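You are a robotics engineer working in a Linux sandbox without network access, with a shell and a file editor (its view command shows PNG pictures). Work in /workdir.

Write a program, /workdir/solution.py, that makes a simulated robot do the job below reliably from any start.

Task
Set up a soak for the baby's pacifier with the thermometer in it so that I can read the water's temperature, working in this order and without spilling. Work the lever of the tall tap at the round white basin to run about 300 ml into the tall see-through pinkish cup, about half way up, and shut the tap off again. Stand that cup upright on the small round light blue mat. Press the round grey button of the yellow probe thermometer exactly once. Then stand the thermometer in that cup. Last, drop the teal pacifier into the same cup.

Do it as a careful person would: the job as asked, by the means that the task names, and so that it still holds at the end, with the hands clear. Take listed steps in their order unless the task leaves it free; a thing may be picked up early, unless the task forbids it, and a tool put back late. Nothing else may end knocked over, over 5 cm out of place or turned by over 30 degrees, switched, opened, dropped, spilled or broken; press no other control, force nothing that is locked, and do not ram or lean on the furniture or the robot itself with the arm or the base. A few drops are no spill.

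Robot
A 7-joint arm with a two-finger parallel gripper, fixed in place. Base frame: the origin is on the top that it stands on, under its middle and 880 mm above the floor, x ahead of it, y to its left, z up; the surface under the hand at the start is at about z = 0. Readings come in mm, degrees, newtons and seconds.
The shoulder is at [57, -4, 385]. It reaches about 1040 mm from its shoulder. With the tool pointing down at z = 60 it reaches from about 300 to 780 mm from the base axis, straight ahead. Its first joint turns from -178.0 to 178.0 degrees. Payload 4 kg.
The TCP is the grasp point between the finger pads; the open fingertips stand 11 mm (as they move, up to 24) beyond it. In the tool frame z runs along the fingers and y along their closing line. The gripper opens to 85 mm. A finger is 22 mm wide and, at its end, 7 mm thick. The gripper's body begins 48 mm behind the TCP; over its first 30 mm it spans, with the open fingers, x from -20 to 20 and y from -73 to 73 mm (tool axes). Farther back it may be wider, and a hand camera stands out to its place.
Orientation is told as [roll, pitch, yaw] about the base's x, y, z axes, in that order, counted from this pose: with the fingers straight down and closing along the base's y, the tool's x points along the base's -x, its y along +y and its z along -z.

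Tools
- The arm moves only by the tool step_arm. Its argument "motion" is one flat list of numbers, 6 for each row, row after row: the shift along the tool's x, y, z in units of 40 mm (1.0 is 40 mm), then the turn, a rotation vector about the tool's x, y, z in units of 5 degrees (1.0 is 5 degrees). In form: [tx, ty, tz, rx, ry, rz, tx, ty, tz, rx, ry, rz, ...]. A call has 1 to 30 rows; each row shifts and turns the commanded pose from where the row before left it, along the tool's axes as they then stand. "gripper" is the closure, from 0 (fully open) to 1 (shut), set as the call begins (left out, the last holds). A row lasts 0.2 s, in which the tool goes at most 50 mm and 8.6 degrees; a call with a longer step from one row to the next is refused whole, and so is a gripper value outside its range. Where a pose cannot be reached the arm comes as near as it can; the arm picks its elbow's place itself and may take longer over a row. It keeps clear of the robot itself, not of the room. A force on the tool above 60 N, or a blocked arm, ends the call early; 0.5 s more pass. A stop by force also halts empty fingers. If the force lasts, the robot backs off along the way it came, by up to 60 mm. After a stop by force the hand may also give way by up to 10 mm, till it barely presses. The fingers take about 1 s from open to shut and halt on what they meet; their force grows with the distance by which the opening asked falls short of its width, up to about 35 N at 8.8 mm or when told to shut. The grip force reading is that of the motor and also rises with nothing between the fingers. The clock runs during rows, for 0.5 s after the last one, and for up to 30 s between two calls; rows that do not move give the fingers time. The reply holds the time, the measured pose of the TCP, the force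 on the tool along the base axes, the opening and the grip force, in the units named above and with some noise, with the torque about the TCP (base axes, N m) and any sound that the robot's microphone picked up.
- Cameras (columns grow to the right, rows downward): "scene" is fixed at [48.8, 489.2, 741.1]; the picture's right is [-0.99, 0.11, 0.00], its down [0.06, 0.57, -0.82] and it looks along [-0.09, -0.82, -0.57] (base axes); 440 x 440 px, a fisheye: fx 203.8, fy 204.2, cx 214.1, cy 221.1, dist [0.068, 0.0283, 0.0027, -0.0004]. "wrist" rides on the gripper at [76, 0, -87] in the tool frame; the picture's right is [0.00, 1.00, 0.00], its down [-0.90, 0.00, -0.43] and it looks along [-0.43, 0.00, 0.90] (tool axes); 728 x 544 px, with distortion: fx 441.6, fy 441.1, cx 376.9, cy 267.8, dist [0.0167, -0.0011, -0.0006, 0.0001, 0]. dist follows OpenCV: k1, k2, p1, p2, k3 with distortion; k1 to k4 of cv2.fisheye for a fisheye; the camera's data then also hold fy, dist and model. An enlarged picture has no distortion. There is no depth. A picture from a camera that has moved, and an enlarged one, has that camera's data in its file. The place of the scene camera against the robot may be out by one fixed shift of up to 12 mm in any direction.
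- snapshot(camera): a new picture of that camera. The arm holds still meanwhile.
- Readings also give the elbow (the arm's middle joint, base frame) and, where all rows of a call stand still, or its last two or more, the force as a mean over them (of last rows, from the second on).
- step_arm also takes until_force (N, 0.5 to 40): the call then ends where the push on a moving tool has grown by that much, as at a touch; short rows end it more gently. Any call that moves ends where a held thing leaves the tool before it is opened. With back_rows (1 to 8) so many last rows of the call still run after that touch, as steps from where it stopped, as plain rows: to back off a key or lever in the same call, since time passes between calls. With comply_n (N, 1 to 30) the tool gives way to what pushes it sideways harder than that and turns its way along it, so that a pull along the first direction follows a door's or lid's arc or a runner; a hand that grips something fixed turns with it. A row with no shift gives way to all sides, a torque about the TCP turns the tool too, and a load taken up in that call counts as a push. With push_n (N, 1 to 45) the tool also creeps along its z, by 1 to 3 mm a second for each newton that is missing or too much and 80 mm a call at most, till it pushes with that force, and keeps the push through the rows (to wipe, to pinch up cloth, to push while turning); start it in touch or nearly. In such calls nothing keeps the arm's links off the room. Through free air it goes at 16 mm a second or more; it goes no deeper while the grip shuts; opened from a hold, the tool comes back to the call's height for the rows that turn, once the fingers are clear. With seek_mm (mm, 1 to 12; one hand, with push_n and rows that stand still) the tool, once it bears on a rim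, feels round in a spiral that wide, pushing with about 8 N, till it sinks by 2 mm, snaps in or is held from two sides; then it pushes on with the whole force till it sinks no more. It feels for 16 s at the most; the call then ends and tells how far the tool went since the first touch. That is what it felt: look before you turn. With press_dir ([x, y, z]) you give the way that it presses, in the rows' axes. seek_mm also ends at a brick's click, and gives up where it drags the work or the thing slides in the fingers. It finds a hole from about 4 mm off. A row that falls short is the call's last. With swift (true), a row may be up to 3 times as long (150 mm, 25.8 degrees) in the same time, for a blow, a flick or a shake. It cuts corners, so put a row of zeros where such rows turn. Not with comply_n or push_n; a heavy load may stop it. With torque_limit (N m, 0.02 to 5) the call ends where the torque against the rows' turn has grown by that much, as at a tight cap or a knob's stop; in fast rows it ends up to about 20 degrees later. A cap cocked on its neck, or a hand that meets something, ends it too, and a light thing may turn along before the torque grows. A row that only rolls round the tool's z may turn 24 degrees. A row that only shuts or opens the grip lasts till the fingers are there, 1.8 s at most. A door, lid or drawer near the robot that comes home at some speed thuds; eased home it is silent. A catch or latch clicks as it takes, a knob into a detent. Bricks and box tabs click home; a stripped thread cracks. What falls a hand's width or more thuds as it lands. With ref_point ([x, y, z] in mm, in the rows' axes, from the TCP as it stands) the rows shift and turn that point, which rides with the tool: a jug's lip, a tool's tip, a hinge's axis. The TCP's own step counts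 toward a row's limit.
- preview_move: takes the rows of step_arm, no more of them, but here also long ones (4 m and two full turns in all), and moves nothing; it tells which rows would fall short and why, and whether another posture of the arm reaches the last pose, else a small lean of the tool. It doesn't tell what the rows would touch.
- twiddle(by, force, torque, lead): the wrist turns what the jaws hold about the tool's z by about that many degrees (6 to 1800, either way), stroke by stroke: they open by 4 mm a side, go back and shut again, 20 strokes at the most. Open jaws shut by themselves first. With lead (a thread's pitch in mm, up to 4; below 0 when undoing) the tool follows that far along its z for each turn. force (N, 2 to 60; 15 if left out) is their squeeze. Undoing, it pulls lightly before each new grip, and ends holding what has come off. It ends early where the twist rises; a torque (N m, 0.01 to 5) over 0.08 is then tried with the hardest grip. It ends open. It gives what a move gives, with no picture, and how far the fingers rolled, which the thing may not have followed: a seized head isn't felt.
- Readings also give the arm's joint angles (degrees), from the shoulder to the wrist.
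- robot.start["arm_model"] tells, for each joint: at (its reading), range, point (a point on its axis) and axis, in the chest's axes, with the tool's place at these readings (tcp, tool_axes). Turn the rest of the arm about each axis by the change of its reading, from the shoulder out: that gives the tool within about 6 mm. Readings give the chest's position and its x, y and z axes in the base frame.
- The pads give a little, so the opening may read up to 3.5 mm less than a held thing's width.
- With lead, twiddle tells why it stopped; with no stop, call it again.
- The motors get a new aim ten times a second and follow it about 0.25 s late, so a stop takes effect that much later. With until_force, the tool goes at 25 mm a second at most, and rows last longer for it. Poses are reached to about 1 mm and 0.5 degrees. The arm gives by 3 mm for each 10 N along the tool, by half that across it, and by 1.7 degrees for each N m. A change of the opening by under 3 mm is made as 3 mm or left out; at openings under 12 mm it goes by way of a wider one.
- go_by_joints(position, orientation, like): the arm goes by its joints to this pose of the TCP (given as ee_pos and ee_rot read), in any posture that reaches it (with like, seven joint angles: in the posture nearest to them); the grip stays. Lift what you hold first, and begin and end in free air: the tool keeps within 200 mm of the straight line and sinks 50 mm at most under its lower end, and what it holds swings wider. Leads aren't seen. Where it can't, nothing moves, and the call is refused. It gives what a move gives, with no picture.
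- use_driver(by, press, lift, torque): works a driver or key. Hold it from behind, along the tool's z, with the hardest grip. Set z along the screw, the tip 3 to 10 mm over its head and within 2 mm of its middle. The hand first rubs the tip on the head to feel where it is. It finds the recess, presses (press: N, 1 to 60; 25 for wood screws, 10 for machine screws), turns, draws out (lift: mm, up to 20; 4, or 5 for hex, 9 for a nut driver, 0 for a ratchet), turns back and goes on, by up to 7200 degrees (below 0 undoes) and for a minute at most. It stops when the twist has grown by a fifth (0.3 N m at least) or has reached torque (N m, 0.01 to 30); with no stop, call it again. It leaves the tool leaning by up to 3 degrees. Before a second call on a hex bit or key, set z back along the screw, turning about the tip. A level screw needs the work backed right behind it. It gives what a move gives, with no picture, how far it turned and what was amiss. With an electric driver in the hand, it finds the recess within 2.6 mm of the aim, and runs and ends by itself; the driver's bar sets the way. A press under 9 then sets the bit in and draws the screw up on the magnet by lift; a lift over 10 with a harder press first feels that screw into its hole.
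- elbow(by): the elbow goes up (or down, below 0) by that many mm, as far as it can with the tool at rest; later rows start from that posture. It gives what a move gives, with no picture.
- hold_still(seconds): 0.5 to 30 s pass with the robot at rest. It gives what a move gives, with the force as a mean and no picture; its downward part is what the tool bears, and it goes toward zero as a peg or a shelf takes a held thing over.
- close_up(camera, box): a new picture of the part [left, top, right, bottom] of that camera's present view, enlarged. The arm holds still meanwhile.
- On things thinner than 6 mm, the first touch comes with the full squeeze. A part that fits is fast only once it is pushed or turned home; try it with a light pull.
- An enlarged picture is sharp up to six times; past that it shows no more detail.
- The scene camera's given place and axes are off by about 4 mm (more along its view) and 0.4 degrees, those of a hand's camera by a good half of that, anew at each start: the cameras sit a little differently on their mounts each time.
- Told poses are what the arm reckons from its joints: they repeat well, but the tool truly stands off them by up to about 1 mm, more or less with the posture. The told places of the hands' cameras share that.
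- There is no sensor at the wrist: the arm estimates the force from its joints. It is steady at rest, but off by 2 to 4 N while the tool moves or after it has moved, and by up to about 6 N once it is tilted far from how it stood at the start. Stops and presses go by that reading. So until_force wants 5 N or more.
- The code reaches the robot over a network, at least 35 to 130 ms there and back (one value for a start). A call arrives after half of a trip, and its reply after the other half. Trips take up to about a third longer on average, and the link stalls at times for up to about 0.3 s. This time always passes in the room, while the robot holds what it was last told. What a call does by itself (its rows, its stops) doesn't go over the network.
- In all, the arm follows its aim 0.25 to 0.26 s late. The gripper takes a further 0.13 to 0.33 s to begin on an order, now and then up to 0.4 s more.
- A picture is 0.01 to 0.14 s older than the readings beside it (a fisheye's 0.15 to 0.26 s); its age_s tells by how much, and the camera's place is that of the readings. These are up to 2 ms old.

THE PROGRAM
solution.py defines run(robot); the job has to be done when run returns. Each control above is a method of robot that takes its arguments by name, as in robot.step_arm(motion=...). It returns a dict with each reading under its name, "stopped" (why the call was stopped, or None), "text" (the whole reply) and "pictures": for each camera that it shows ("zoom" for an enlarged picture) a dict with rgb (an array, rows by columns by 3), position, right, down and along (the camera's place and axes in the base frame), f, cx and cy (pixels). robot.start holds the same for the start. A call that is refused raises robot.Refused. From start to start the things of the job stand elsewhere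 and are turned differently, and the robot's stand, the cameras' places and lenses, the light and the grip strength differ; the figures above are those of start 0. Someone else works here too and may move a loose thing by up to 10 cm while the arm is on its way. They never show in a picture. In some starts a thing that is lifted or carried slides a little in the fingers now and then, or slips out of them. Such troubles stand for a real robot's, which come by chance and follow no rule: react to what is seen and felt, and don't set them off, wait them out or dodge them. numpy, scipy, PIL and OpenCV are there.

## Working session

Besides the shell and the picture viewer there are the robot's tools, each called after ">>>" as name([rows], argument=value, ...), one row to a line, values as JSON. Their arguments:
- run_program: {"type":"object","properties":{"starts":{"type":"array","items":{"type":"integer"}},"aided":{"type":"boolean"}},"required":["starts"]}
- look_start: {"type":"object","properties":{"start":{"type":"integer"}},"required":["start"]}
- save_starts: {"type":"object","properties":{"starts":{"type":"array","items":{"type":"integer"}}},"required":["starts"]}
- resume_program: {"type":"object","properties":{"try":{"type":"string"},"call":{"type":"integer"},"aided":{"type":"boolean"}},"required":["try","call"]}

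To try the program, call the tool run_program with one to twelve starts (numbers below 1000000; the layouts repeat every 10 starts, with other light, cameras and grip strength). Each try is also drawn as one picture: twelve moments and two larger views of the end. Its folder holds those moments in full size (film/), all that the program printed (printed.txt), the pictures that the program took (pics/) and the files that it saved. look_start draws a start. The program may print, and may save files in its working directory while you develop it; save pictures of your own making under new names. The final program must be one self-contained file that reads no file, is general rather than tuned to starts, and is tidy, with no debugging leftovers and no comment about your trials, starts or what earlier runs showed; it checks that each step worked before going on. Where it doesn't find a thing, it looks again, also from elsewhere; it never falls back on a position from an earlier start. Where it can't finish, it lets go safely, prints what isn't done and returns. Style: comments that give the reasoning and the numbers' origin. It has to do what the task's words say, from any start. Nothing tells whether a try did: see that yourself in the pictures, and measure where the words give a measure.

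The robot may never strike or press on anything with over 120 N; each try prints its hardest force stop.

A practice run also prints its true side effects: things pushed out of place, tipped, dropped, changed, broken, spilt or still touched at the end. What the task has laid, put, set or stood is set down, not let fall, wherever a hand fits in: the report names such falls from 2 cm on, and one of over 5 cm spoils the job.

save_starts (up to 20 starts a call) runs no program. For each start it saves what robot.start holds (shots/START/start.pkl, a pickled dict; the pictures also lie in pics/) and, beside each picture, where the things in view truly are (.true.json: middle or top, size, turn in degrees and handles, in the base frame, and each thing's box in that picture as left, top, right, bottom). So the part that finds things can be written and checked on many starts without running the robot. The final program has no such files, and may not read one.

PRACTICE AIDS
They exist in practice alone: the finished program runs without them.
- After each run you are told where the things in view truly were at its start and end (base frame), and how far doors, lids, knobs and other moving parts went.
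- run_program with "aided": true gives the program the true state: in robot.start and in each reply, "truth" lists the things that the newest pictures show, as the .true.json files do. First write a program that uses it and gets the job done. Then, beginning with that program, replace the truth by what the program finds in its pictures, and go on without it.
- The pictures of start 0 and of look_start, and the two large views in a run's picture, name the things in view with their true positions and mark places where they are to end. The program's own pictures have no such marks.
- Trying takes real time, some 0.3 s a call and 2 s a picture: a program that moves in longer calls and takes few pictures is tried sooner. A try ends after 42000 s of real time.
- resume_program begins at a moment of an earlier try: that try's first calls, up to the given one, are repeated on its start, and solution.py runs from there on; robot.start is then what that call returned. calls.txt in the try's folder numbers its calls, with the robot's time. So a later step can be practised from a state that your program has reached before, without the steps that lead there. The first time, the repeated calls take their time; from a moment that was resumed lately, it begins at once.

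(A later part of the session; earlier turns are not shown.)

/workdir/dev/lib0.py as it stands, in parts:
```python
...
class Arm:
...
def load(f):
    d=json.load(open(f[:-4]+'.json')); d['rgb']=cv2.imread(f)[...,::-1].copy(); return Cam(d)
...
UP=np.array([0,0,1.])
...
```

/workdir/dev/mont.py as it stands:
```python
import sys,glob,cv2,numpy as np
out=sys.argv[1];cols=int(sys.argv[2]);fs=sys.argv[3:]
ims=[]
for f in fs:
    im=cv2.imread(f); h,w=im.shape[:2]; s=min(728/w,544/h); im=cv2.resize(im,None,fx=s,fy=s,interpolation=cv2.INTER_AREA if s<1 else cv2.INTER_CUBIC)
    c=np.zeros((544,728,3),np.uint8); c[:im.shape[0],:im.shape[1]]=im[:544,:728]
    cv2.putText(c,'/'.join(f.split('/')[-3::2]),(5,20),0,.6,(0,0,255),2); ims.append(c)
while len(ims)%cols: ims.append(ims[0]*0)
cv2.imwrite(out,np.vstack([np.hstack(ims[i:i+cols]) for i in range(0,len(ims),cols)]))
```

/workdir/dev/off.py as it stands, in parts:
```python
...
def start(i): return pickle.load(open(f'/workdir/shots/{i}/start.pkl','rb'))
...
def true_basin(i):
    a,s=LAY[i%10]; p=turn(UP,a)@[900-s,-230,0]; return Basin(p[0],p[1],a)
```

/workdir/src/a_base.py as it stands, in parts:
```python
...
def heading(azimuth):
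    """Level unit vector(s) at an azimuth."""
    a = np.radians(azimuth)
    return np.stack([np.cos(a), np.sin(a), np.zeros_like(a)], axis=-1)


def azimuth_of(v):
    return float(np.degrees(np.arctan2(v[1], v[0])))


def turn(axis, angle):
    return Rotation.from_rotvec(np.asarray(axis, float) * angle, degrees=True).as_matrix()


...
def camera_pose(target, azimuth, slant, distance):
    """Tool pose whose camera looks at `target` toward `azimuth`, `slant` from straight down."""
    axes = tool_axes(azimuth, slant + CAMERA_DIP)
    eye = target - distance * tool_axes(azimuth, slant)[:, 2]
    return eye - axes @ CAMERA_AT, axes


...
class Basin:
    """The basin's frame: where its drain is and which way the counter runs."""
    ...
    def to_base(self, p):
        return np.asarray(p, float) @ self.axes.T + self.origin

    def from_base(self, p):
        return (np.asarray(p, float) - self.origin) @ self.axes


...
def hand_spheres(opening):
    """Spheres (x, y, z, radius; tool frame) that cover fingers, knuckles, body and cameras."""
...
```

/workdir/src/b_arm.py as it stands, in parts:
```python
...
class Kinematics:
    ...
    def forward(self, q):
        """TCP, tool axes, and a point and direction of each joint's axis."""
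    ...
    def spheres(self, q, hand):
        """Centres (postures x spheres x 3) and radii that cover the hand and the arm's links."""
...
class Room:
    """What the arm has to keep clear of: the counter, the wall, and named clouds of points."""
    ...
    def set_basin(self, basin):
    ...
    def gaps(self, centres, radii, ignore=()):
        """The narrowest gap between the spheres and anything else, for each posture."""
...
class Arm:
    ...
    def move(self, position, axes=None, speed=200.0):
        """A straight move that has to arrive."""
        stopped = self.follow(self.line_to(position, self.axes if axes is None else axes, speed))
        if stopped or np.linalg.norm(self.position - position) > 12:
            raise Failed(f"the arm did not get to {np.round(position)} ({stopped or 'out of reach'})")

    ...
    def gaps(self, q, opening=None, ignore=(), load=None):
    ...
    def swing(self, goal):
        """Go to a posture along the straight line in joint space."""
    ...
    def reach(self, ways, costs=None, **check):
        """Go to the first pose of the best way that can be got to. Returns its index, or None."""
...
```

View /workdir/m_wrist0.png

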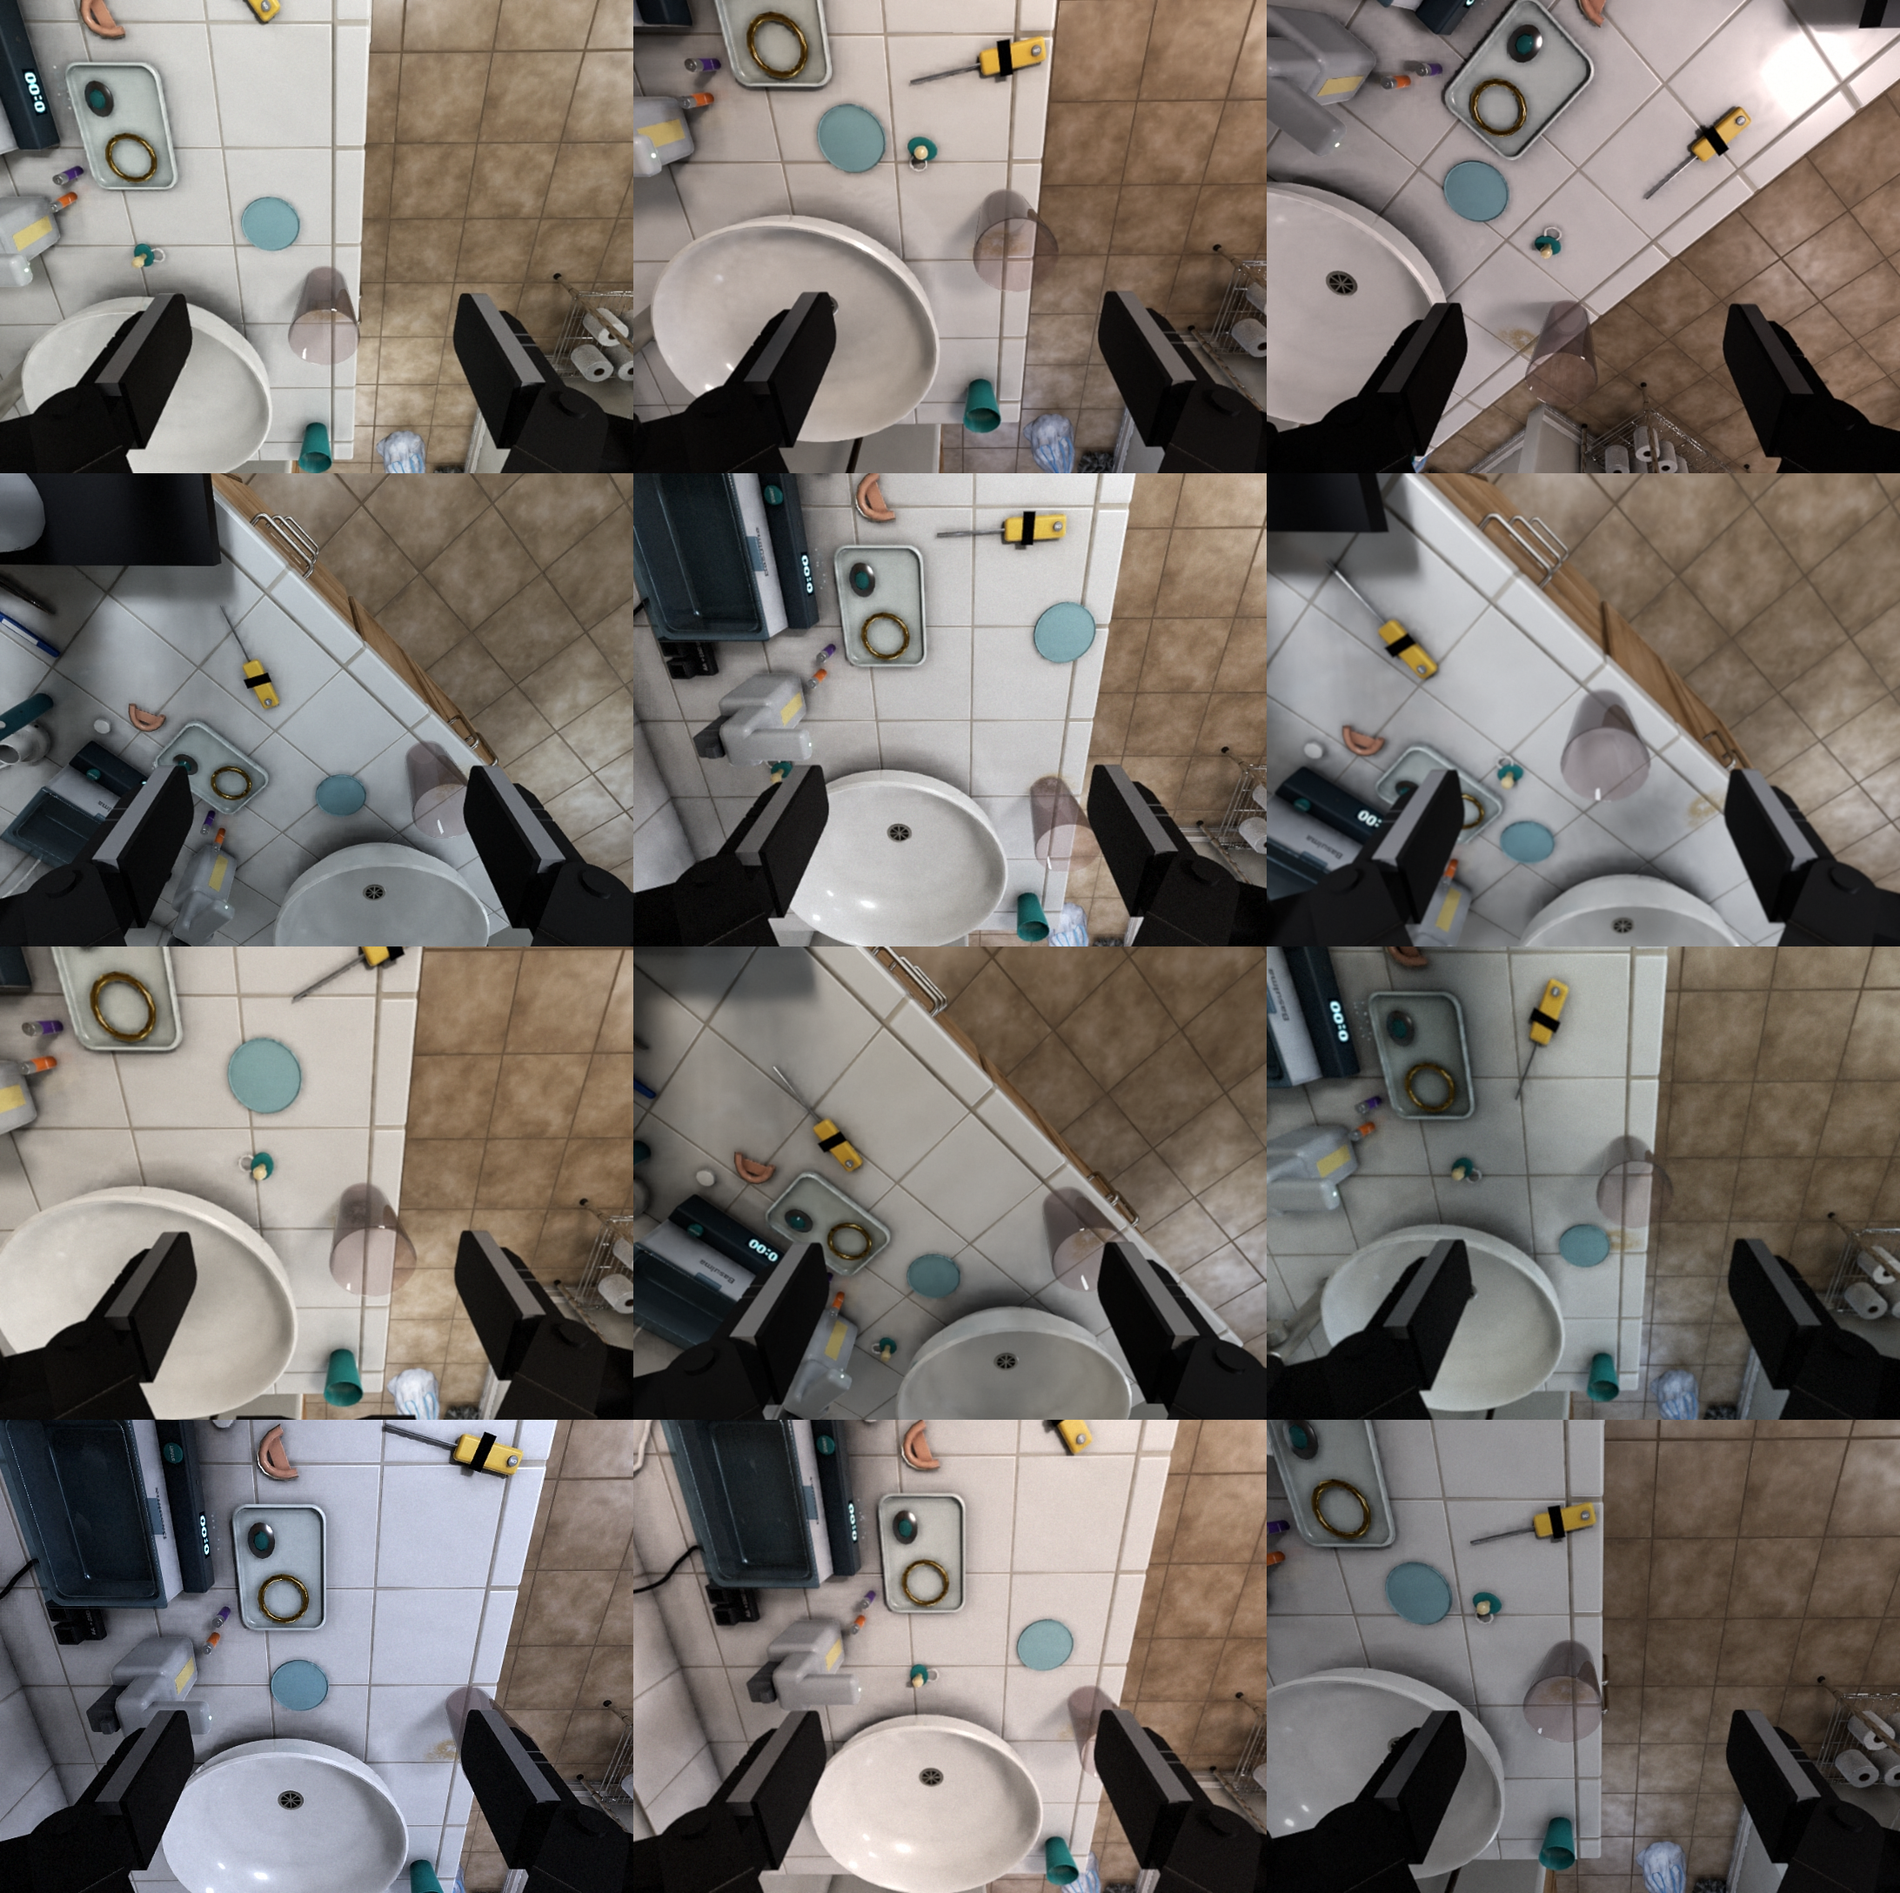

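View /workdir/m_scene0.png

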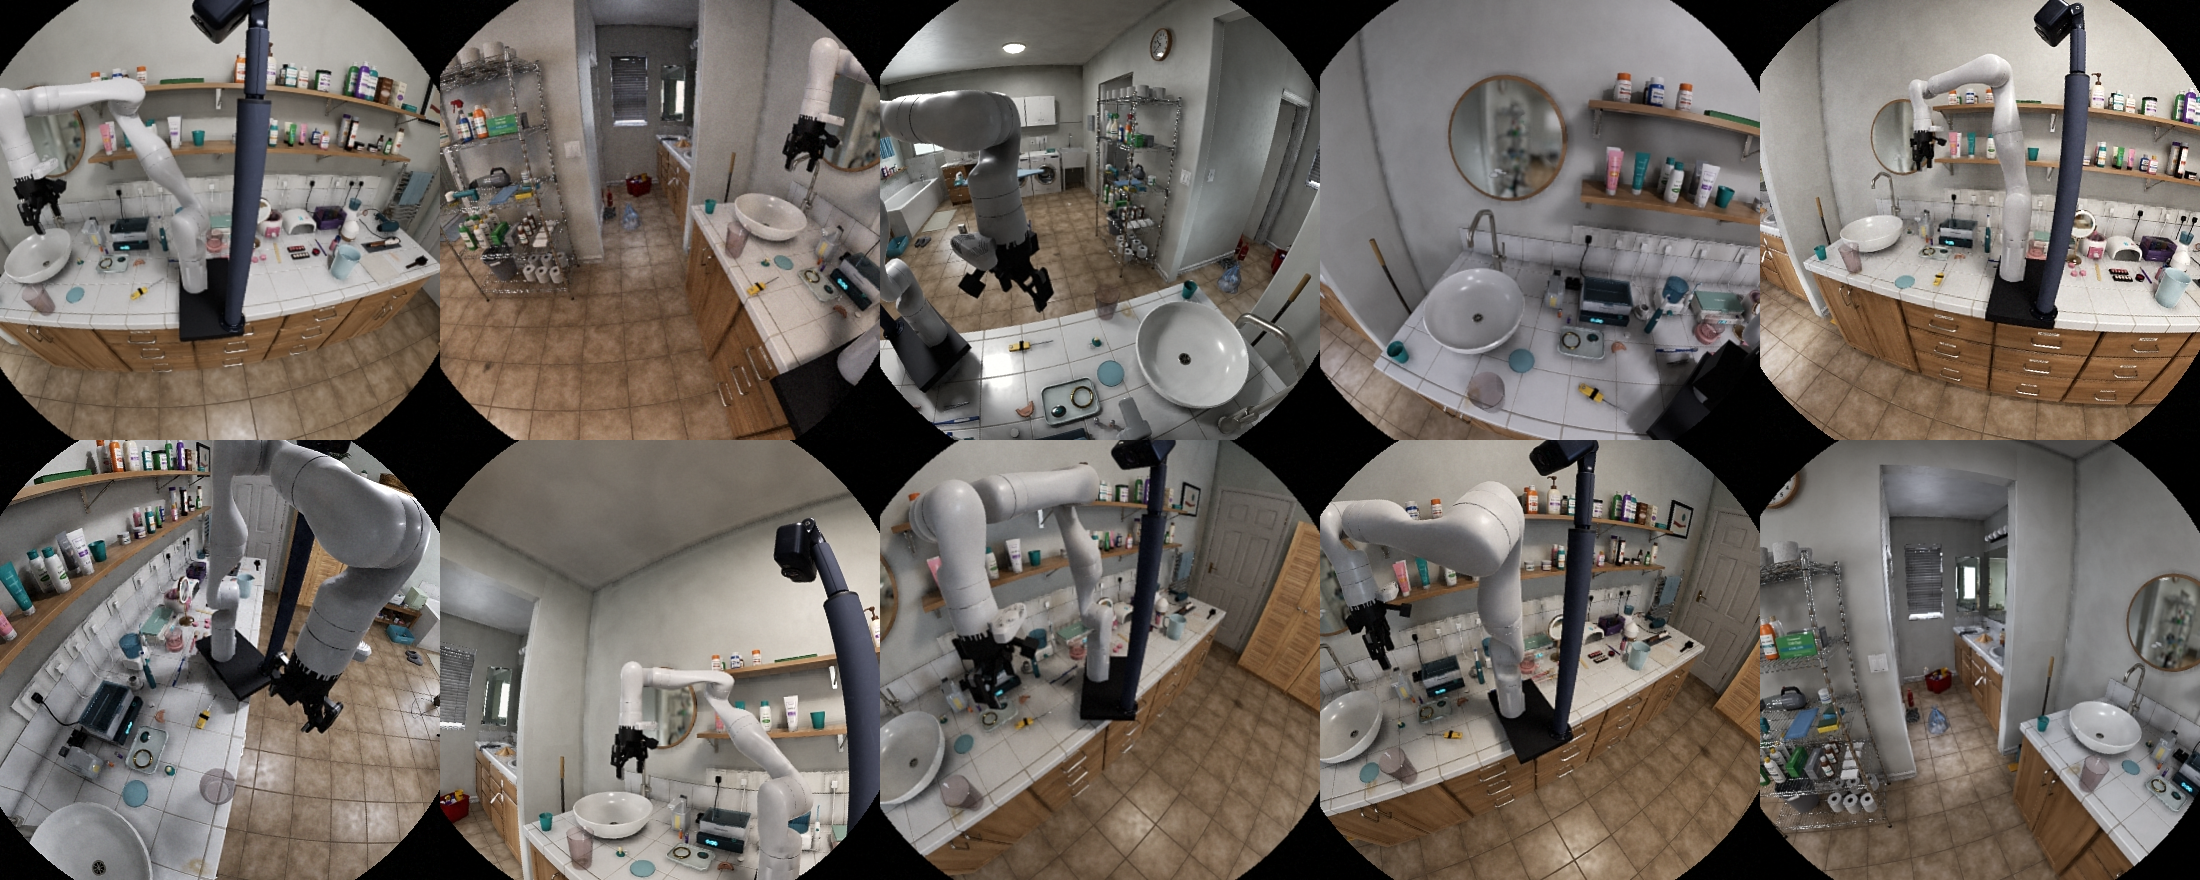

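```bash
cd /workdir; python3 -c "
exec(open('dev/off.py').read())
for i in range(20):
    s=start(i); b=true_basin(i)
    p=np.array(s['ee_pos']); print(i,p,s['ee_rot'],s['joint angles'],'az',round(azimuth_of(p)),'r',round(np.hypot(*p[:2])),'basin',b.origin[:2],b.azimuth)
print(start(0)['arm_model']); print(start(0).keys())
"; cat runs/004_start0/calls.txt | cut -c1-150
```

```text
0 [457.   54.6 464. ] [0.1, 0.0, 0.0] [-40.4, 34.6, -87.8, 80.7, 34.8, 96.4, 137.5] az 7 r 460 basin [ 900. -230.] 0.0
1 [498.   -2.4 439.8] [-0.1, -0.1, 0.0] [132.6, -43.3, 86.3, 81.1, 43.9, 99.0, 140.9] az 0 r 498 basin [ 800. -230.] 0.0
2 [ 222.  -402.8  435.1] [0.0, 0.0, 0.0] [-65.6, 16.9, 3.7, 81.0, -1.1, 82.2, -110.7] az -61 r 460 basin [ 473.8 -799. ] -45.0
3 [150.8 344.6 475.6] [0.0, 0.1, 0.0] [74.7, 5.8, -0.3, 87.6, 0.0, 86.7, 105.0] az 66 r 376 basin [763.7 438.4] 45.0
4 [ 444.9 -115.   478.5] [0.0, 0.0, 0.0] [-1.4, 12.0, 20.0, 80.1, -4.1, 88.6, -158.9] az -14 r 460 basin [ 900. -230.] 0.0
5 [189.6 418.7 401.6] [0.0, 0.0, 0.0] [68.1, 18.6, -6.3, 84.9, 2.1, 76.6, 105.4] az 66 r 460 basin [799.  473.8] 45.0
6 [481.1   2.4 397.9] [0.0, 0.0, -0.1] [-45.0, 48.2, -95.6, 87.3, 48.3, 95.9, 133.3] az 0 r 481 basin [ 800. -230.] 0.0
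7 [245.1 389.  440.3] [0.0, 0.0, 0.0] [62.1, 16.5, -3.2, 80.6, 0.9, 82.9, 114.8] az 58 r 460 basin [799.  473.8] 45.0
8 [375.8  15.6 482.4] [0.0, 0.0, 0.0] [-113.5, -33.6, -67.4, 90.8, -31.5, 101.6, -137.0] az 2 r 376 basin [ 800. -230.] 0.0
9 [ 428.8 -164.9  443. ] [0.1, 0.0, -0.1] [11.5, 15.3, 47.8, 86.3, -11.5, 83.6, -143.4] az -21 r 459 basin [ 900. -230.] 0.0
10 [ 439.8 -171.4  489.2] [-0.1, 0.0, 0.1] [10.5, 17.0, 50.0, 76.2, -12.9, 92.5, -142.3] az -21 r 472 basin [ 900. -230.] 0.0
11 [449.   97.9 445.1] [-0.1, 0.0, -0.1] [-30.7, 24.6, -68.1, 83.8, 22.8, 86.8, 143.1] az 12 r 460 basin [ 800. -230.] 0.0
12 [ 162.  -339.8  479.5] [0.0, 0.0, 0.0] [-69.8, 5.4, 4.3, 87.2, -0.4, 87.3, -106.0] az -65 r 376 basin [ 473.8 -799. ] -45.0
13 [128.2 441.8 422.3] [0.0, 0.0, 0.0] [78.8, 19.1, -3.2, 80.3, 1.0, 80.7, 98.0] az 74 r 460 basin [763.7 438.4] 45.0
14 [ 337.2 -312.5  448.4] [0.0, 0.0, -0.1] [-45.4, 14.4, 4.4, 81.9, -1.1, 83.8, -130.3] az -43 r 460 basin [ 900. -230.] 0.0
15 [398.2 229.6 421.8] [0.0, 0.0, 0.0] [12.9, 16.1, -28.3, 86.7, 7.7, 79.1, 138.3] az 30 r 460 basin [799.  473.8] 45.0
16 [454.7 115.8 492.2] [0.0, 0.0, 0.0] [-22.3, 22.2, -60.0, 74.0, 19.2, 94.2, 145.7] az 14 r 469 basin [ 800. -230.] 0.0
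17 [407.4 -97.  407.2] [-0.1, 0.0, 0.1] [35.2, 11.4, 61.9, 99.2, -10.4, 75.5, -151.1] az -13 r 419 basin [799.  473.8] 45.0
18 [527.8 130.2 417.7] [0.1, 0.0, 0.0] [-12.8, 32.6, -51.5, 71.8, 24.9, 86.8, 144.6] az 14 r 544 basin [ 800. -230.] 0.0
19 [ 532.1 -110.8  385.7] [0.1, -0.1, -0.2] [10.2, 27.6, 38.4, 78.9, -17.2, 79.2, -152.0] az -12 r 544 basin [ 900. -230.] 0.0
{'at': [-40.42, 34.58, -87.79, 80.67, 34.79, 96.35, 137.55], 'range': [[-175.0, 175.0], [-126.0, 126.0], [-175.0, 175.0], [2.0, 145.0], [-175.0, 175.0], [-117.0, 117.0], [-175.0, 175.0]], 'point': [[60.0, 0.0, -128.3], [56.5, -4.1, 0.0], [143.3, -86.4, 173.3], [230.4, -160.2, 350.1], [379.3, -16.8, 377.0], [456.9, 54.4, 388.9], [456.9, 54.7, 221.4]], 'axis': [[0.0, 0.0, 1.0], [0.6483, 0.7614, 0.0], [-0.4321, 0.3679, -0.8234], [-0.6014, 0.5628, 0.5671], [-0.7332, -0.6707, -0.1119], [-0.675, 0.7378, 0.0001], [-0.0009, -0.0009, 1.0]], 'slides': [False, False, False, False, False, False, False], 'tcp': [457.0, 54.8, 79.4], 'tool_axes': [[-1.0, 0.0, -0.0009], [0.0, 1.0, 0.0009], [0.0009, 0.0009, -1.0]]}
dict_keys(['stopped', 'text', 'time_s', 'ee_pos', 'ee_rot', 'ft_force', 'ft_torque', 'width', 'grasp_force', 'joint angles', 'elbow', 'chest position', 'chest axes', 'pictures', 'arm_model'])
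1 7.7 s go_by_joints
2 7.8 s snapshot
3 11.4 s step_arm
4 11.6 s snapshot
5 13.2 s step_arm
6 13.3 s snapshot
7 15.2 s step_arm
8 15.3 s snapshot
9 17.4 s step_arm
10 17.5 s snapshot
11 20.6 s step_arm
12 20.7 s snapshot
13 22.5 s step_arm
14 22.7 s snapshot
```

```bash
cd /workdir; cat > dev/t4.py <<'E'
exec(open('/workdir/dev/off.py').read())
class FR:
    Refused=RuntimeError
    def __init__(s,i): s.start=start(i)
for i in range(20):
    room=Room(); a=Arm(FR(i),room); room.set_basin(true_basin(i)); room.FAR=300
    sh=a.model.points[1]; az=azimuth_of(a.position-sh)
    q0=a.joints
    goal=np.array([az,-10,0,100,0,65,90*np.sign(q0[6])])
    q=np.linspace(q0,goal,20); tcp,ax=a.model.forward(q)[:2]
    c,r=a.model.spheres(q,hand_spheres(85))
    rad=(np.hypot(c[...,0],c[...,1])+r).max(axis=1)
    print(i,'az',round(az),'tcp',tcp[-1],'zmin',tcp[:,2].min().round(),'rad',rad[[0,4,8,12,16,19]],'gap',room.gaps(c,r).min().round())
print(a.model.points[0],a.model.points[1])
E
python3 dev/t4.py
```

```text
0 az 8 tcp [428.   55.3 518.9] zmin 437.0 rad [508.2 506.6 500.2 497.9 491.  483.8] gap 258.0
1 az -1 tcp [432.   -3.9 518.8] zmin 440.0 rad [545.9 485.  453.6 444.  462.7 484.3] gap 184.0
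2 az -67 tcp [ 204.4 -342.7  518.8] zmin 435.0 rad [527.8 512.5 496.9 480.2 463.2 451.5] gap 259.0
3 az 76 tcp [147.9 361.7 518.5] zmin 475.0 rad [445.9 444.7 444.3 443.4 442.6 443.2] gap 300.0
4 az -16 tcp [ 418.3 -100.7  518.6] zmin 478.0 rad [507.7 499.  498.6 495.  488.8 482.6] gap 279.0
5 az 73 tcp [164.3 357.2 518.6] zmin 402.0 rad [529.4 513.5 496.7 478.2 459.1 445.6] gap 300.0
6 az 1 tcp [432.2   6.7 518.7] zmin 380.0 rad [529.1 529.3 512.9 499.  492.8 484.4] gap 190.0
7 az 65 tcp [214.4 338.5 518.7] zmin 440.0 rad [526.5 511.9 497.  480.9 464.5 453.2] gap 300.0
8 az 2 tcp [431.8  17.  518.9] zmin 483.0 rad [424.1 387.2 393.7 417.1 453.5 484.3] gap 300.0
9 az -23 tcp [ 402.  -147.   518.7] zmin 443.0 rad [508.  504.1 502.3 496.6 487.7 480.4] gap 230.0
10 az -24 tcp [ 401.2 -148.2  518.7] zmin 487.0 rad [519.8 514.5 509.7 500.9 489.1 480.1] gap 220.0
11 az 15 tcp [419.5  95.4 518.6] zmin 440.0 rad [507.5 500.6 501.4 498.3 489.9 482.5] gap 300.0
12 az -72 tcp [ 173.6 -354.1  518.8] zmin 480.0 rad [445.8 445.4 445.7 445.6 445.6 446.8] gap 260.0
13 az 82 tcp [111.  368.6 518.6] zmin 422.0 rad [531.9 512.8 493.4 472.7 451.7 437.3] gap 300.0
14 az -48 tcp [ 311.5 -274.5  518.7] zmin 448.0 rad [518.5 509.4 499.7 488.4 476.5 467.6] gap 83.0
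15 az 35 tcp [364.3 213.7 518.7] zmin 422.0 rad [510.  506.7 501.5 493.3 483.1 474.7] gap 292.0
16 az 17 tcp [415.7 109.7 518.4] zmin 483.0 rad [517.2 509.6 507.4 501.3 490.5 482.3] gap 300.0
17 az -15 tcp [419.5 -95.1 518.7] zmin 407.0 rad [466.6 470.8 481.  485.9 485.  482.5] gap 35.0
18 az 16 tcp [417.  104.4 518.5] zmin 418.0 rad [591.7 566.5 549.1 528.  502.1 482.2] gap 300.0
19 az -13 tcp [423.3 -80.1 518.7] zmin 386.0 rad [591.5 566.7 550.7 529.8 504.1 483.1] gap 283.0
[ 60.   -0.  256.6] [ 61.   -5.3 384.9]
```

```bash
cd /workdir; cat > dev/e2.py <<'E'

import pickle, json, time
LAY={0:(0,0),1:(0,100),2:(-45,0),3:(45,50),4:(0,0),5:(45,0),6:(0,100),7:(45,0),8:(0,100),9:(0,0)}
STARTS=__STARTS__
def viewways(target,distance,slant,azimuth=None):
    az=azimuth_of(target) if azimuth is None else azimuth
    opts=list(itertools.product((0,-20,20,-45,45),(0,12,-12,25),(0,70)))
    return [camera_pose(target,az+a,slant+s,distance+d) for a,s,d in opts],[abs(a)/6+abs(s)/2+d/8 for a,s,d in opts]
def run(robot):
    room=Room(); arm=Arm(robot,room)
    i=min(STARTS,key=lambda k:np.linalg.norm(np.array(STARTS[k][0])-arm.position)); T=STARTS[i][1]
    a,s=LAY[i%10]; p=turn(UP,a)@[900-s,-230,0]; basin=Basin(p[0],p[1],a)
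    n=[0]
    def look(tag):
        r=robot.snapshot(camera='wrist'); print('PIC',tag,arm.reply['time_s'],arm.joints)
        pics.append((tag,r['pictures']['wrist'],arm.position,arm.axes,arm.opening,r.get('truth')))
    pics=[]
    az=azimuth_of(arm.position-arm.model.points[1])
    side=np.sign(arm.joints[6])
    azb=azimuth_of(basin.origin)
    for d in (0,50*np.sign(azb-az)):
        arm.swing(np.array([az+d,-12,0,108,0,59,160*side])); look('survey')
    room.set_basin(basin)
    def view(tag,target,distance,slant,azimuth=None):
        t=time.time()
        poses,costs=viewways(np.array(target,float),distance,slant,azimuth)
        k=arm.reach([[p] for p in poses],costs,gap=25)
        print(tag,k,'t %.1f'%(time.time()-t))
        if k is not None: look(tag)
    view('basin',basin.origin+100*UP,600,40)
    view('tap',basin.to_base([0,-190,200]),480,50,a-55)
    view('lever',basin.to_base(LEVER_PIVOT+50*UP),260,40,a-25)
    for tag,tg in (('scanB',basin.to_base([-230,-120,0])),('scanA',basin.to_base([-450,130,0]))):
        poses,costs=viewways(tg,520,10)
        ways=[[(p+o,ax) for o in [np.zeros(3)]+[45*heading(x) for x in (0,90,180,270)]] for p,ax in poses]
        k=arm.reach(ways,costs,gap=25); print(tag,k)
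        for p,ax in ways[k]:
            arm.move(p,ax); look(tag)
    view('thermo',T['probe thermometer'],280,0)
    view('mat',T['drip mat'],280,10)
    view('paci',T['pacifier'],300,10)
    view('cup',T['measuring cup'],380,15)
    view('cup2',T['measuring cup'],300,30,azimuth_of(np.array(T['measuring cup']))+20)
    for p in pics: p[1]['rgb']=cv2.imencode('.png',p[1]['rgb'])[1]
    pickle.dump((i,pics),open('data.pkl','wb'))
E
python3 - <<'E'
exec(open('/workdir/dev/off.py').read())
S={}
for i in range(20):
    T={}
    for f in glob.glob(f'/workdir/shots/{i}/pics/*.true.json'):
        for t in json.load(open(f))['things']: T[t['name']]=t['centre']
    S[i]=(start(i)['ee_pos'],T); print(i,len(T),{k[-6:]:np.round(true_basin(i).from_base(v)[:2]).tolist() for k,v in T.items()})
pickle.dump(S,open('/workdir/dev/S.pkl','wb'))
E
```

```text
0 5 {'ng cup': [-161.0, 280.0], 'ip mat': [-273.0, 196.0], 'button': [-567.0, 212.0], 'ometer': [-626.0, 168.0], 'cifier': [-219.0, -4.0]}
1 5 {'ng cup': [-159.0, 289.0], 'ip mat': [-267.0, 77.0], 'button': [-375.0, 316.0], 'ometer': [-359.0, 245.0], 'cifier': [-245.0, 170.0]}
2 12 {'ng cup': [-196.0, 301.0], 'ip mat': [-266.0, 55.0], 'button': [-560.0, -102.0], 'ometer': [-517.0, 233.0], 'cifier': [-283.0, 181.0], 'h head': [-690.0, -82.0], ' cover': [-285.0, -187.0], 'er lid': [-500.0, -184.0], 'brooch': [-460.0, -20.0], 'y dish': [-421.0, 5.0], 'bangle': [-380.0, 5.0]}
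3 4 {'ng cup': [-173.0, 278.0], 'ip mat': [-220.0, 119.0], 'button': [-440.0, 173.0], 'ometer': [-506.0, 203.0]}
4 6 {'ng cup': [-86.0, 278.0], 'ip mat': [-384.0, 272.0], 'button': [-527.0, 243.0], 'ometer': [-523.0, 170.0], 'cifier': [-146.0, -205.0], 'e tube': [-542.0, -319.0]}
5 5 {'ng cup': [-344.0, 285.0], 'ip mat': [-259.0, 23.0], 'button': [-561.0, 167.0], 'ometer': [-633.0, 181.0], 'cifier': [-378.0, 117.0]}
6 5 {'ng cup': [-118.0, 286.0], 'ip mat': [-302.0, 158.0], 'button': [-465.0, 336.0], 'ometer': [-430.0, 272.0], 'cifier': [-183.0, 136.0]}
7 5 {'ng cup': [-179.0, 289.0], 'ip mat': [-232.0, 44.0], 'button': [-466.0, 118.0], 'ometer': [-537.0, 134.0], 'cifier': [-185.0, -144.0]}
8 5 {'ng cup': [-269.0, 296.0], 'ip mat': [-95.0, 226.0], 'button': [-506.0, 194.0], 'ometer': [-439.0, 164.0], 'cifier': [-243.0, 37.0]}
9 11 {'ng cup': [-198.0, 294.0], 'ip mat': [-235.0, 22.0], 'button': [-560.0, -102.0], 'ometer': [-571.0, 216.0], 'cifier': [-197.0, -223.0], 'er lid': [-500.0, -184.0], ' cover': [-285.0, -188.0], 'brooch': [-460.0, -20.0], 'y dish': [-420.0, 5.0], 'bangle': [-380.0, 5.0]}
10 8 {'ng cup': [-161.0, 280.0], 'ip mat': [-273.0, 196.0], 'button': [-567.0, 212.0], 'ometer': [-626.0, 168.0], 'cifier': [-219.0, -4.0], 'e tube': [-444.0, -359.0], 'bottle': [-663.0, -284.0], ' cover': [-285.0, -188.0]}
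11 5 {'ng cup': [-159.0, 289.0], 'ip mat': [-267.0, 77.0], 'button': [-375.0, 316.0], 'ometer': [-359.0, 245.0], 'cifier': [-245.0, 170.0]}
12 9 {'ng cup': [-196.0, 301.0], 'ip mat': [-266.0, 55.0], 'button': [-590.0, 234.0], 'ometer': [-517.0, 233.0], 'cifier': [-283.0, 181.0], 'h head': [-690.0, -82.0], 'be lid': [-541.0, -318.0], 'e tube': [-542.0, -319.0], 'bottle': [-663.0, -284.0]}
13 5 {'ng cup': [-173.0, 278.0], 'ip mat': [-220.0, 119.0], 'button': [-440.0, 173.0], 'ometer': [-506.0, 203.0], 'cifier': [-264.0, -256.0]}
14 15 {'ng cup': [-86.0, 278.0], 'ip mat': [-384.0, 272.0], 'button': [-560.0, -102.0], 'ometer': [-523.0, 170.0], 'cifier': [-146.0, -205.0], 'be lid': [-443.0, -283.0], 'e tube': [-444.0, -359.0], 'h head': [-690.0, -83.0], 'er lid': [-500.0, -184.0], 'r plug': [-660.0, -396.0], 'hbrush': [-690.0, -85.0], ' cover': [-285.0, -188.0]}
15 15 {'ng cup': [-344.0, 285.0], 'ip mat': [-259.0, 23.0], 'button': [-560.0, -102.0], 'ometer': [-633.0, 181.0], 'cifier': [-379.0, 116.0], 'h head': [-690.0, -82.0], 'e tube': [-443.0, -284.0], ' cover': [-285.0, -187.0], 'y dish': [-420.0, 4.0], 'bangle': [-380.0, 5.0], 'brooch': [-460.0, -20.0], 'er lid': [-500.0, -184.0], 'tainer': [-558.0, 2.0]}
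16 5 {'ng cup': [-118.0, 286.0], 'ip mat': [-302.0, 158.0], 'button': [-465.0, 336.0], 'ometer': [-430.0, 272.0], 'cifier': [-183.0, 136.0]}
17 13 {'ng cup': [-179.0, 289.0], 'ip mat': [-232.0, 44.0], 'button': [-690.0, -69.0], 'ometer': [-537.0, 135.0], 'cifier': [-185.0, -144.0], 'be lid': [-443.0, -283.0], 'bottle': [-662.0, -362.0], 'h head': [-690.0, -82.0], 'h tube': [-784.0, -283.0], 'le lid': [-662.0, -362.0], 'e tube': [-542.0, -319.0]}
18 4 {'ng cup': [-269.0, 296.0], 'ip mat': [-95.0, 226.0], 'ometer': [-439.0, 164.0], 'cifier': [-243.0, 37.0]}
19 16 {'ng cup': [-198.0, 294.0], 'ip mat': [-235.0, 22.0], 'ometer': [-571.0, 216.0], 'cifier': [-197.0, -223.0], ' cover': [-285.0, -188.0], 'bangle': [-380.0, 5.0], 'y dish': [-420.0, 5.0], 'brooch': [-460.0, -20.0], 'attery': [-320.0, -100.0], 'be lid': [-443.0, -283.0], 'penser': [-285.0, -139.0], 'h head': [-690.0, -83.0], 'er lid': [-500.0, -184.0], 'e tube': [-443.0, -284.0], 'tainer': [-557.0, 2.0]}
```

```bash
cd /workdir; cat > dev/mk2.py <<'E'
import pickle,glob
S=pickle.load(open('/workdir/dev/S.pkl','rb'))
names=['measuring cup','drip mat','probe thermometer','pacifier','probe thermometer start button']
T={l:{} for l in range(10)}
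for i in S:
    for n in names:
        if n in S[i][1]: T[i%10][n]=S[i][1][n]
D={i:(S[i][0],T[i%10]) for i in S}
pickle.dump(T,open('/workdir/dev/T.pkl','wb'))
src=''.join(open(f).read() for f in sorted(glob.glob('/workdir/src/[a-c]_*.py')))
open('/workdir/solution.py','w').write(src+open('/workdir/dev/e2.py').read().replace('__STARTS__',repr(D)))
E
python3 dev/mk2.py
```

```text
(no output)
```

>>> run_program(starts=[1,13], aided=true)

```text
start 1: the program crashed; ended at 7 s after 3 calls; force stops 0; side effects: none; picture: runs/013_start1/film.png
truly, at the start (base frame, mm): measuring cup middle [641.0, 59.0, 68.0], turned 63.0 degrees; drip mat middle [533.0, -153.0, 2.0], turned -123.0 degrees; probe thermometer start button middle [425.0, 86.0, 16.0], slid to -0.0 (shut 0.0, open 2.0); probe thermometer middle [441.0, 15.0, 7.0], turned -77.0 degrees; pacifier middle [555.0, -60.0, 17.0], turned 70.0 degrees
truly, at the end (base frame, mm): measuring cup middle [641.0, 59.0, 68.0], turned 63.0 degrees; drip mat middle [533.0, -153.0, 2.0], turned -123.0 degrees; probe thermometer middle [441.0, 15.0, 7.0], turned -77.0 degrees; pacifier middle [555.0, -60.0, 17.0], turned 70.0 degrees
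truly, parts that move: probe thermometer start button slides from 0 (shut) to 2 (open) mm: -0 at the start, -0 to -0 on the way, -0 at the end
PIC survey 6.6 [  1.3 -12.    1.5 108.    0.8  59.1 159. ]
Traceback (most recent call last):
  File "solution.py", line 498, in run
    arm.swing(np.array([az+d,-12,0,108,0,59,160*side])); look('survey')
    ~~~~~~~~~^^^^^^^^^^^^^^^^^^^^^^^^^^^^^^^^^^^^^^^^^^
  File "solution.py", line 389, in swing
    reply = self.take(self.robot.go_by_joints(
                      ~~~~~~~~~~~~~~~~~~~~~~~^
Refused: it found no way there; nothing moved

start 13: the program ran to its end; ended at 60 s after 43 calls; force stops 0; side effects: battery charger was pushed out of place; soap dispenser was pushed out of place; picture: runs/013_start13/film.png
truly, at the start (base frame, mm): measuring cup middle [445.0, 513.0, 68.0], turned 59.0 degrees; drip mat middle [524.0, 367.0, 2.0], turned 84.0 degrees; probe thermometer start button middle [330.0, 250.0, 16.0], slid to -0.0 (shut 0.0, open 2.0); probe thermometer middle [262.0, 224.0, 7.0], turned -159.0 degrees; pacifier middle [758.0, 71.0, 17.0], turned -97.0 degrees
truly, at the end (base frame, mm): measuring cup middle [445.0, 513.0, 68.0], turned 59.0 degrees; drip mat middle [524.0, 367.0, 2.0], turned 84.0 degrees; probe thermometer middle [262.0, 224.0, 7.0], turned -159.0 degrees; pacifier middle [813.0, 62.0, 17.0], turned 29.0 degrees; gold bangle middle [491.0, 173.0, 9.0], turned -135.0 degrees; jewelry dish middle [463.0, 145.0, 7.0], turned -135.0 degrees; silver brooch middle [453.0, 99.0, 11.0], turned -135.0 degrees; battery middle [566.0, 127.0, 25.0], turned -135.0 degrees; rechargeable battery middle [608.0, 141.0, 25.0], turned -135.0 degrees
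truly, parts that move: probe thermometer start button slides from 0 (shut) to 2 (open) mm: -0 at the start, -0 to -0 on the way, -0 at the end; toothpaste tube lid turns from 0 (shut) to 150 (open) degrees: -0 at the start, -0 to -0 on the way, -0 at the end; toothpaste tube lid turns from 0 (shut) to 150 (open) degrees: -0 at the start, -0 to -0 on the way, -0 at the end; battery cover turns from 0 (shut) to 120 (open) degrees: -0 at the start, -0 to -0 on the way, -0 at the end; toothpaste tube lid turns from 0 (shut) to 150 (open) degrees: -0 at the start, -0 to -0 on the way, -0 at the end; ultrasonic cleaner lid turns from 0 (shut) to 105 (open) degrees: -0 at the start, -0 to -0 on the way, -0 at the end; counter tap turns from 0 (shut) to 45 (open) degrees: 0 at the start, 0 to 0 on the way, 0 at the end; ultrasonic cleaner start button slides from 0 (shut) to 3 (open) mm: -0 at the start, -0 to -0 on the way, -0 at the end
PIC survey 4.0 [ 81.4 -12.1  -0.2 108.2  -0.4  58.7 160.5]
PIC survey 7.2 [ 3.260e+01 -1.220e+01  7.000e-01  1.083e+02  1.000e-01  5.860e+01
  1.599e+02]
basin 16 t 9.9
PIC basin 13.0 [ -4.9  10.6   2.3 123.1 -93.6  50.1 127.6]
tap 0 t 14.5
PIC tap 20.5 [ 64.9  37.9   9.2  98.4 -88.2 -60.   45.5]
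lever 8 t 8.0
PIC lever 23.9 [ 31.4  49.7   6.6  93.2 -45.5 -31.9  23.9]
scanB 0
PIC scanB 29.1 [ 18.8  13.    1.3 104.8   1.8  26.8  -3.1]
PIC scanB 30.4 [16.1 18.4  0.4 97.1 -0.4 29.1 -0.1]
PIC scanB 32.0 [ 28.2  14.8   5.  102.    7.9  28.3 -14. ]
PIC scanB 33.4 [ 23.3   7.5   3.6 111.7   4.4  25.3  -7.9]
PIC scanB 34.8 [ 11.3  11.7   0.6 106.3  -7.4  26.9  10.7]
scanA 4
PIC scanA 38.0 [ 35.1 -10.   -2.6 119.5   2.9  47.2  -8.3]
PIC scanA 39.2 [ 33.6  -4.7   0.9 115.5   1.4  45.7  -2.9]
PIC scanA 40.6 [ 37.7  -5.6  -8.4 116.1   7.4  46.7 -19.1]
PIC scanA 42.0 [ 37.3 -15.   -6.5 122.9   4.3  49.2 -15.1]
PIC scanA 43.3 [ 36.  -13.8   6.1 122.2   0.9  48.2   0.9]
thermo 5 t 4.1
PIC thermo 45.8 [ 50.3   8.5   1.  135.2   5.3  23.  -13.8]
mat 0 t 8.0
PIC mat 49.2 [ 40.4  38.3   0.2 124.7  -9.2 -18.6   4.5]
paci 0 t 9.0
PIC paci 51.8 [  5.9  40.7   0.2 103.5  -3.    0.3   2.6]
cup 0 t 10.2
PIC cup 55.8 [ 68.8  17.8  15.4 119.7  -3.8   2.9  -2.9]
cup2 0 t 10.5
PIC cup2 59.7 [ 29.8  40.7  -3.5 134.8  37.5 -50.5  -1.3]
```

View /workdir/runs/013_start13/film.png

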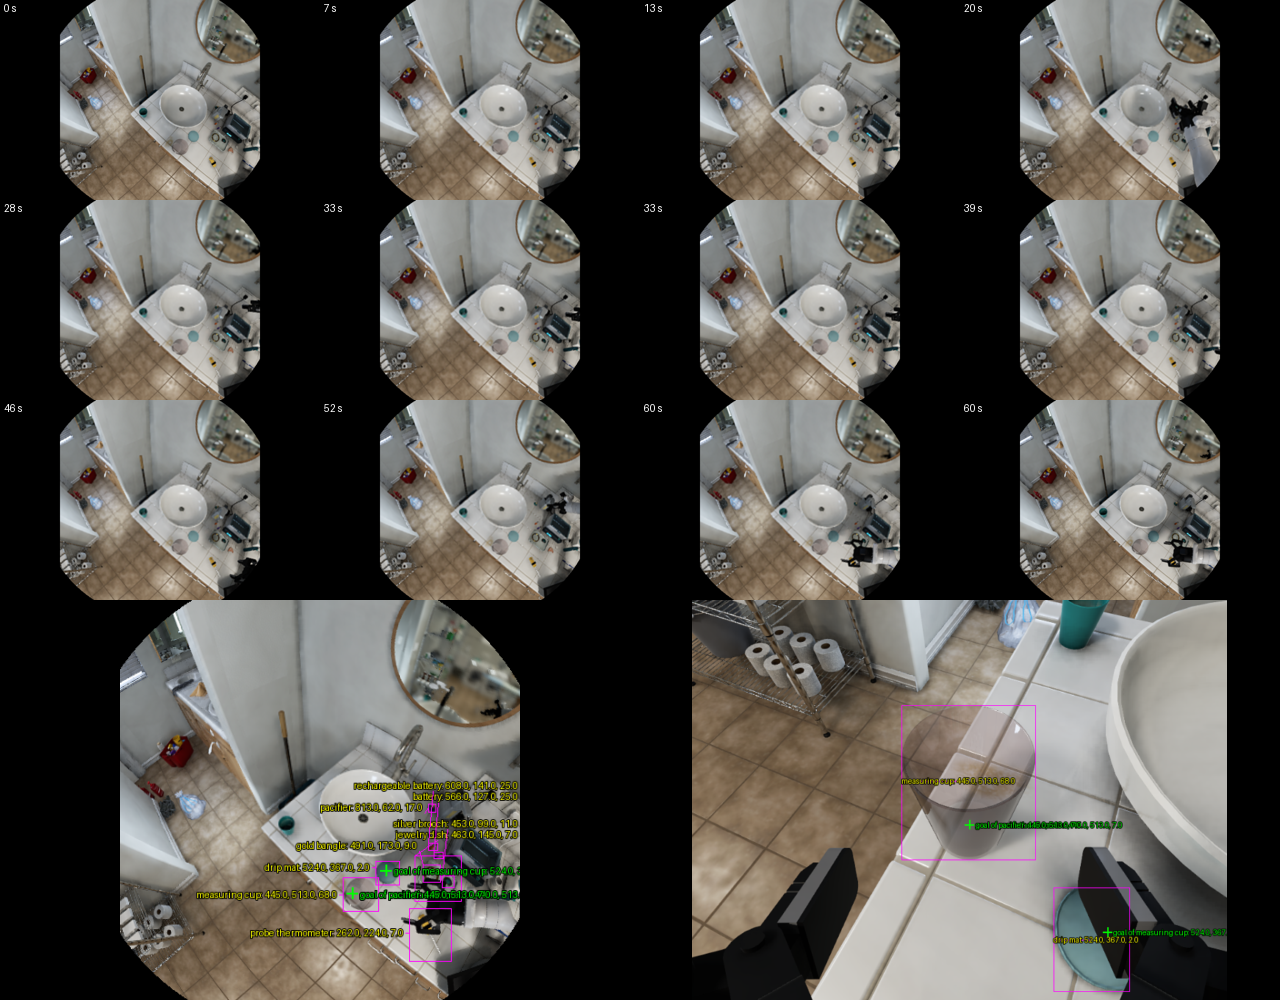

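```bash
cd /workdir; ls runs/013_start13 runs/013_start13/pics | head -60; python3 dev/mont.py /tmp/m.png 4 $(ls runs/013_start13/pics/*_wrist.png | sed -n '2,7p;12p;17,21p')
```

```text
runs/013_start13:
calls.txt
data.pkl
film
film.png
pics
printed.txt
solution.py

runs/013_start13/pics:
000_scene.json
000_scene.png
000_wrist.json
000_wrist.png
002_wrist.json
002_wrist.png
005_wrist.json
005_wrist.png
008_wrist.json
008_wrist.png
012_wrist.json
012_wrist.png
014_wrist.json
014_wrist.png
018_wrist.json
018_wrist.png
020_wrist.json
020_wrist.png
022_wrist.json
022_wrist.png
025_wrist.json
025_wrist.png
027_wrist.json
027_wrist.png
030_wrist.json
030_wrist.png
033_wrist.json
033_wrist.png
035_wrist.json
035_wrist.png
037_wrist.json
037_wrist.png
039_wrist.json
039_wrist.png
042_wrist.json
042_wrist.png
044_wrist.json
044_wrist.png
047_wrist.json
047_wrist.png
049_wrist.json
049_wrist.png
052_wrist.json
052_wrist.png
```

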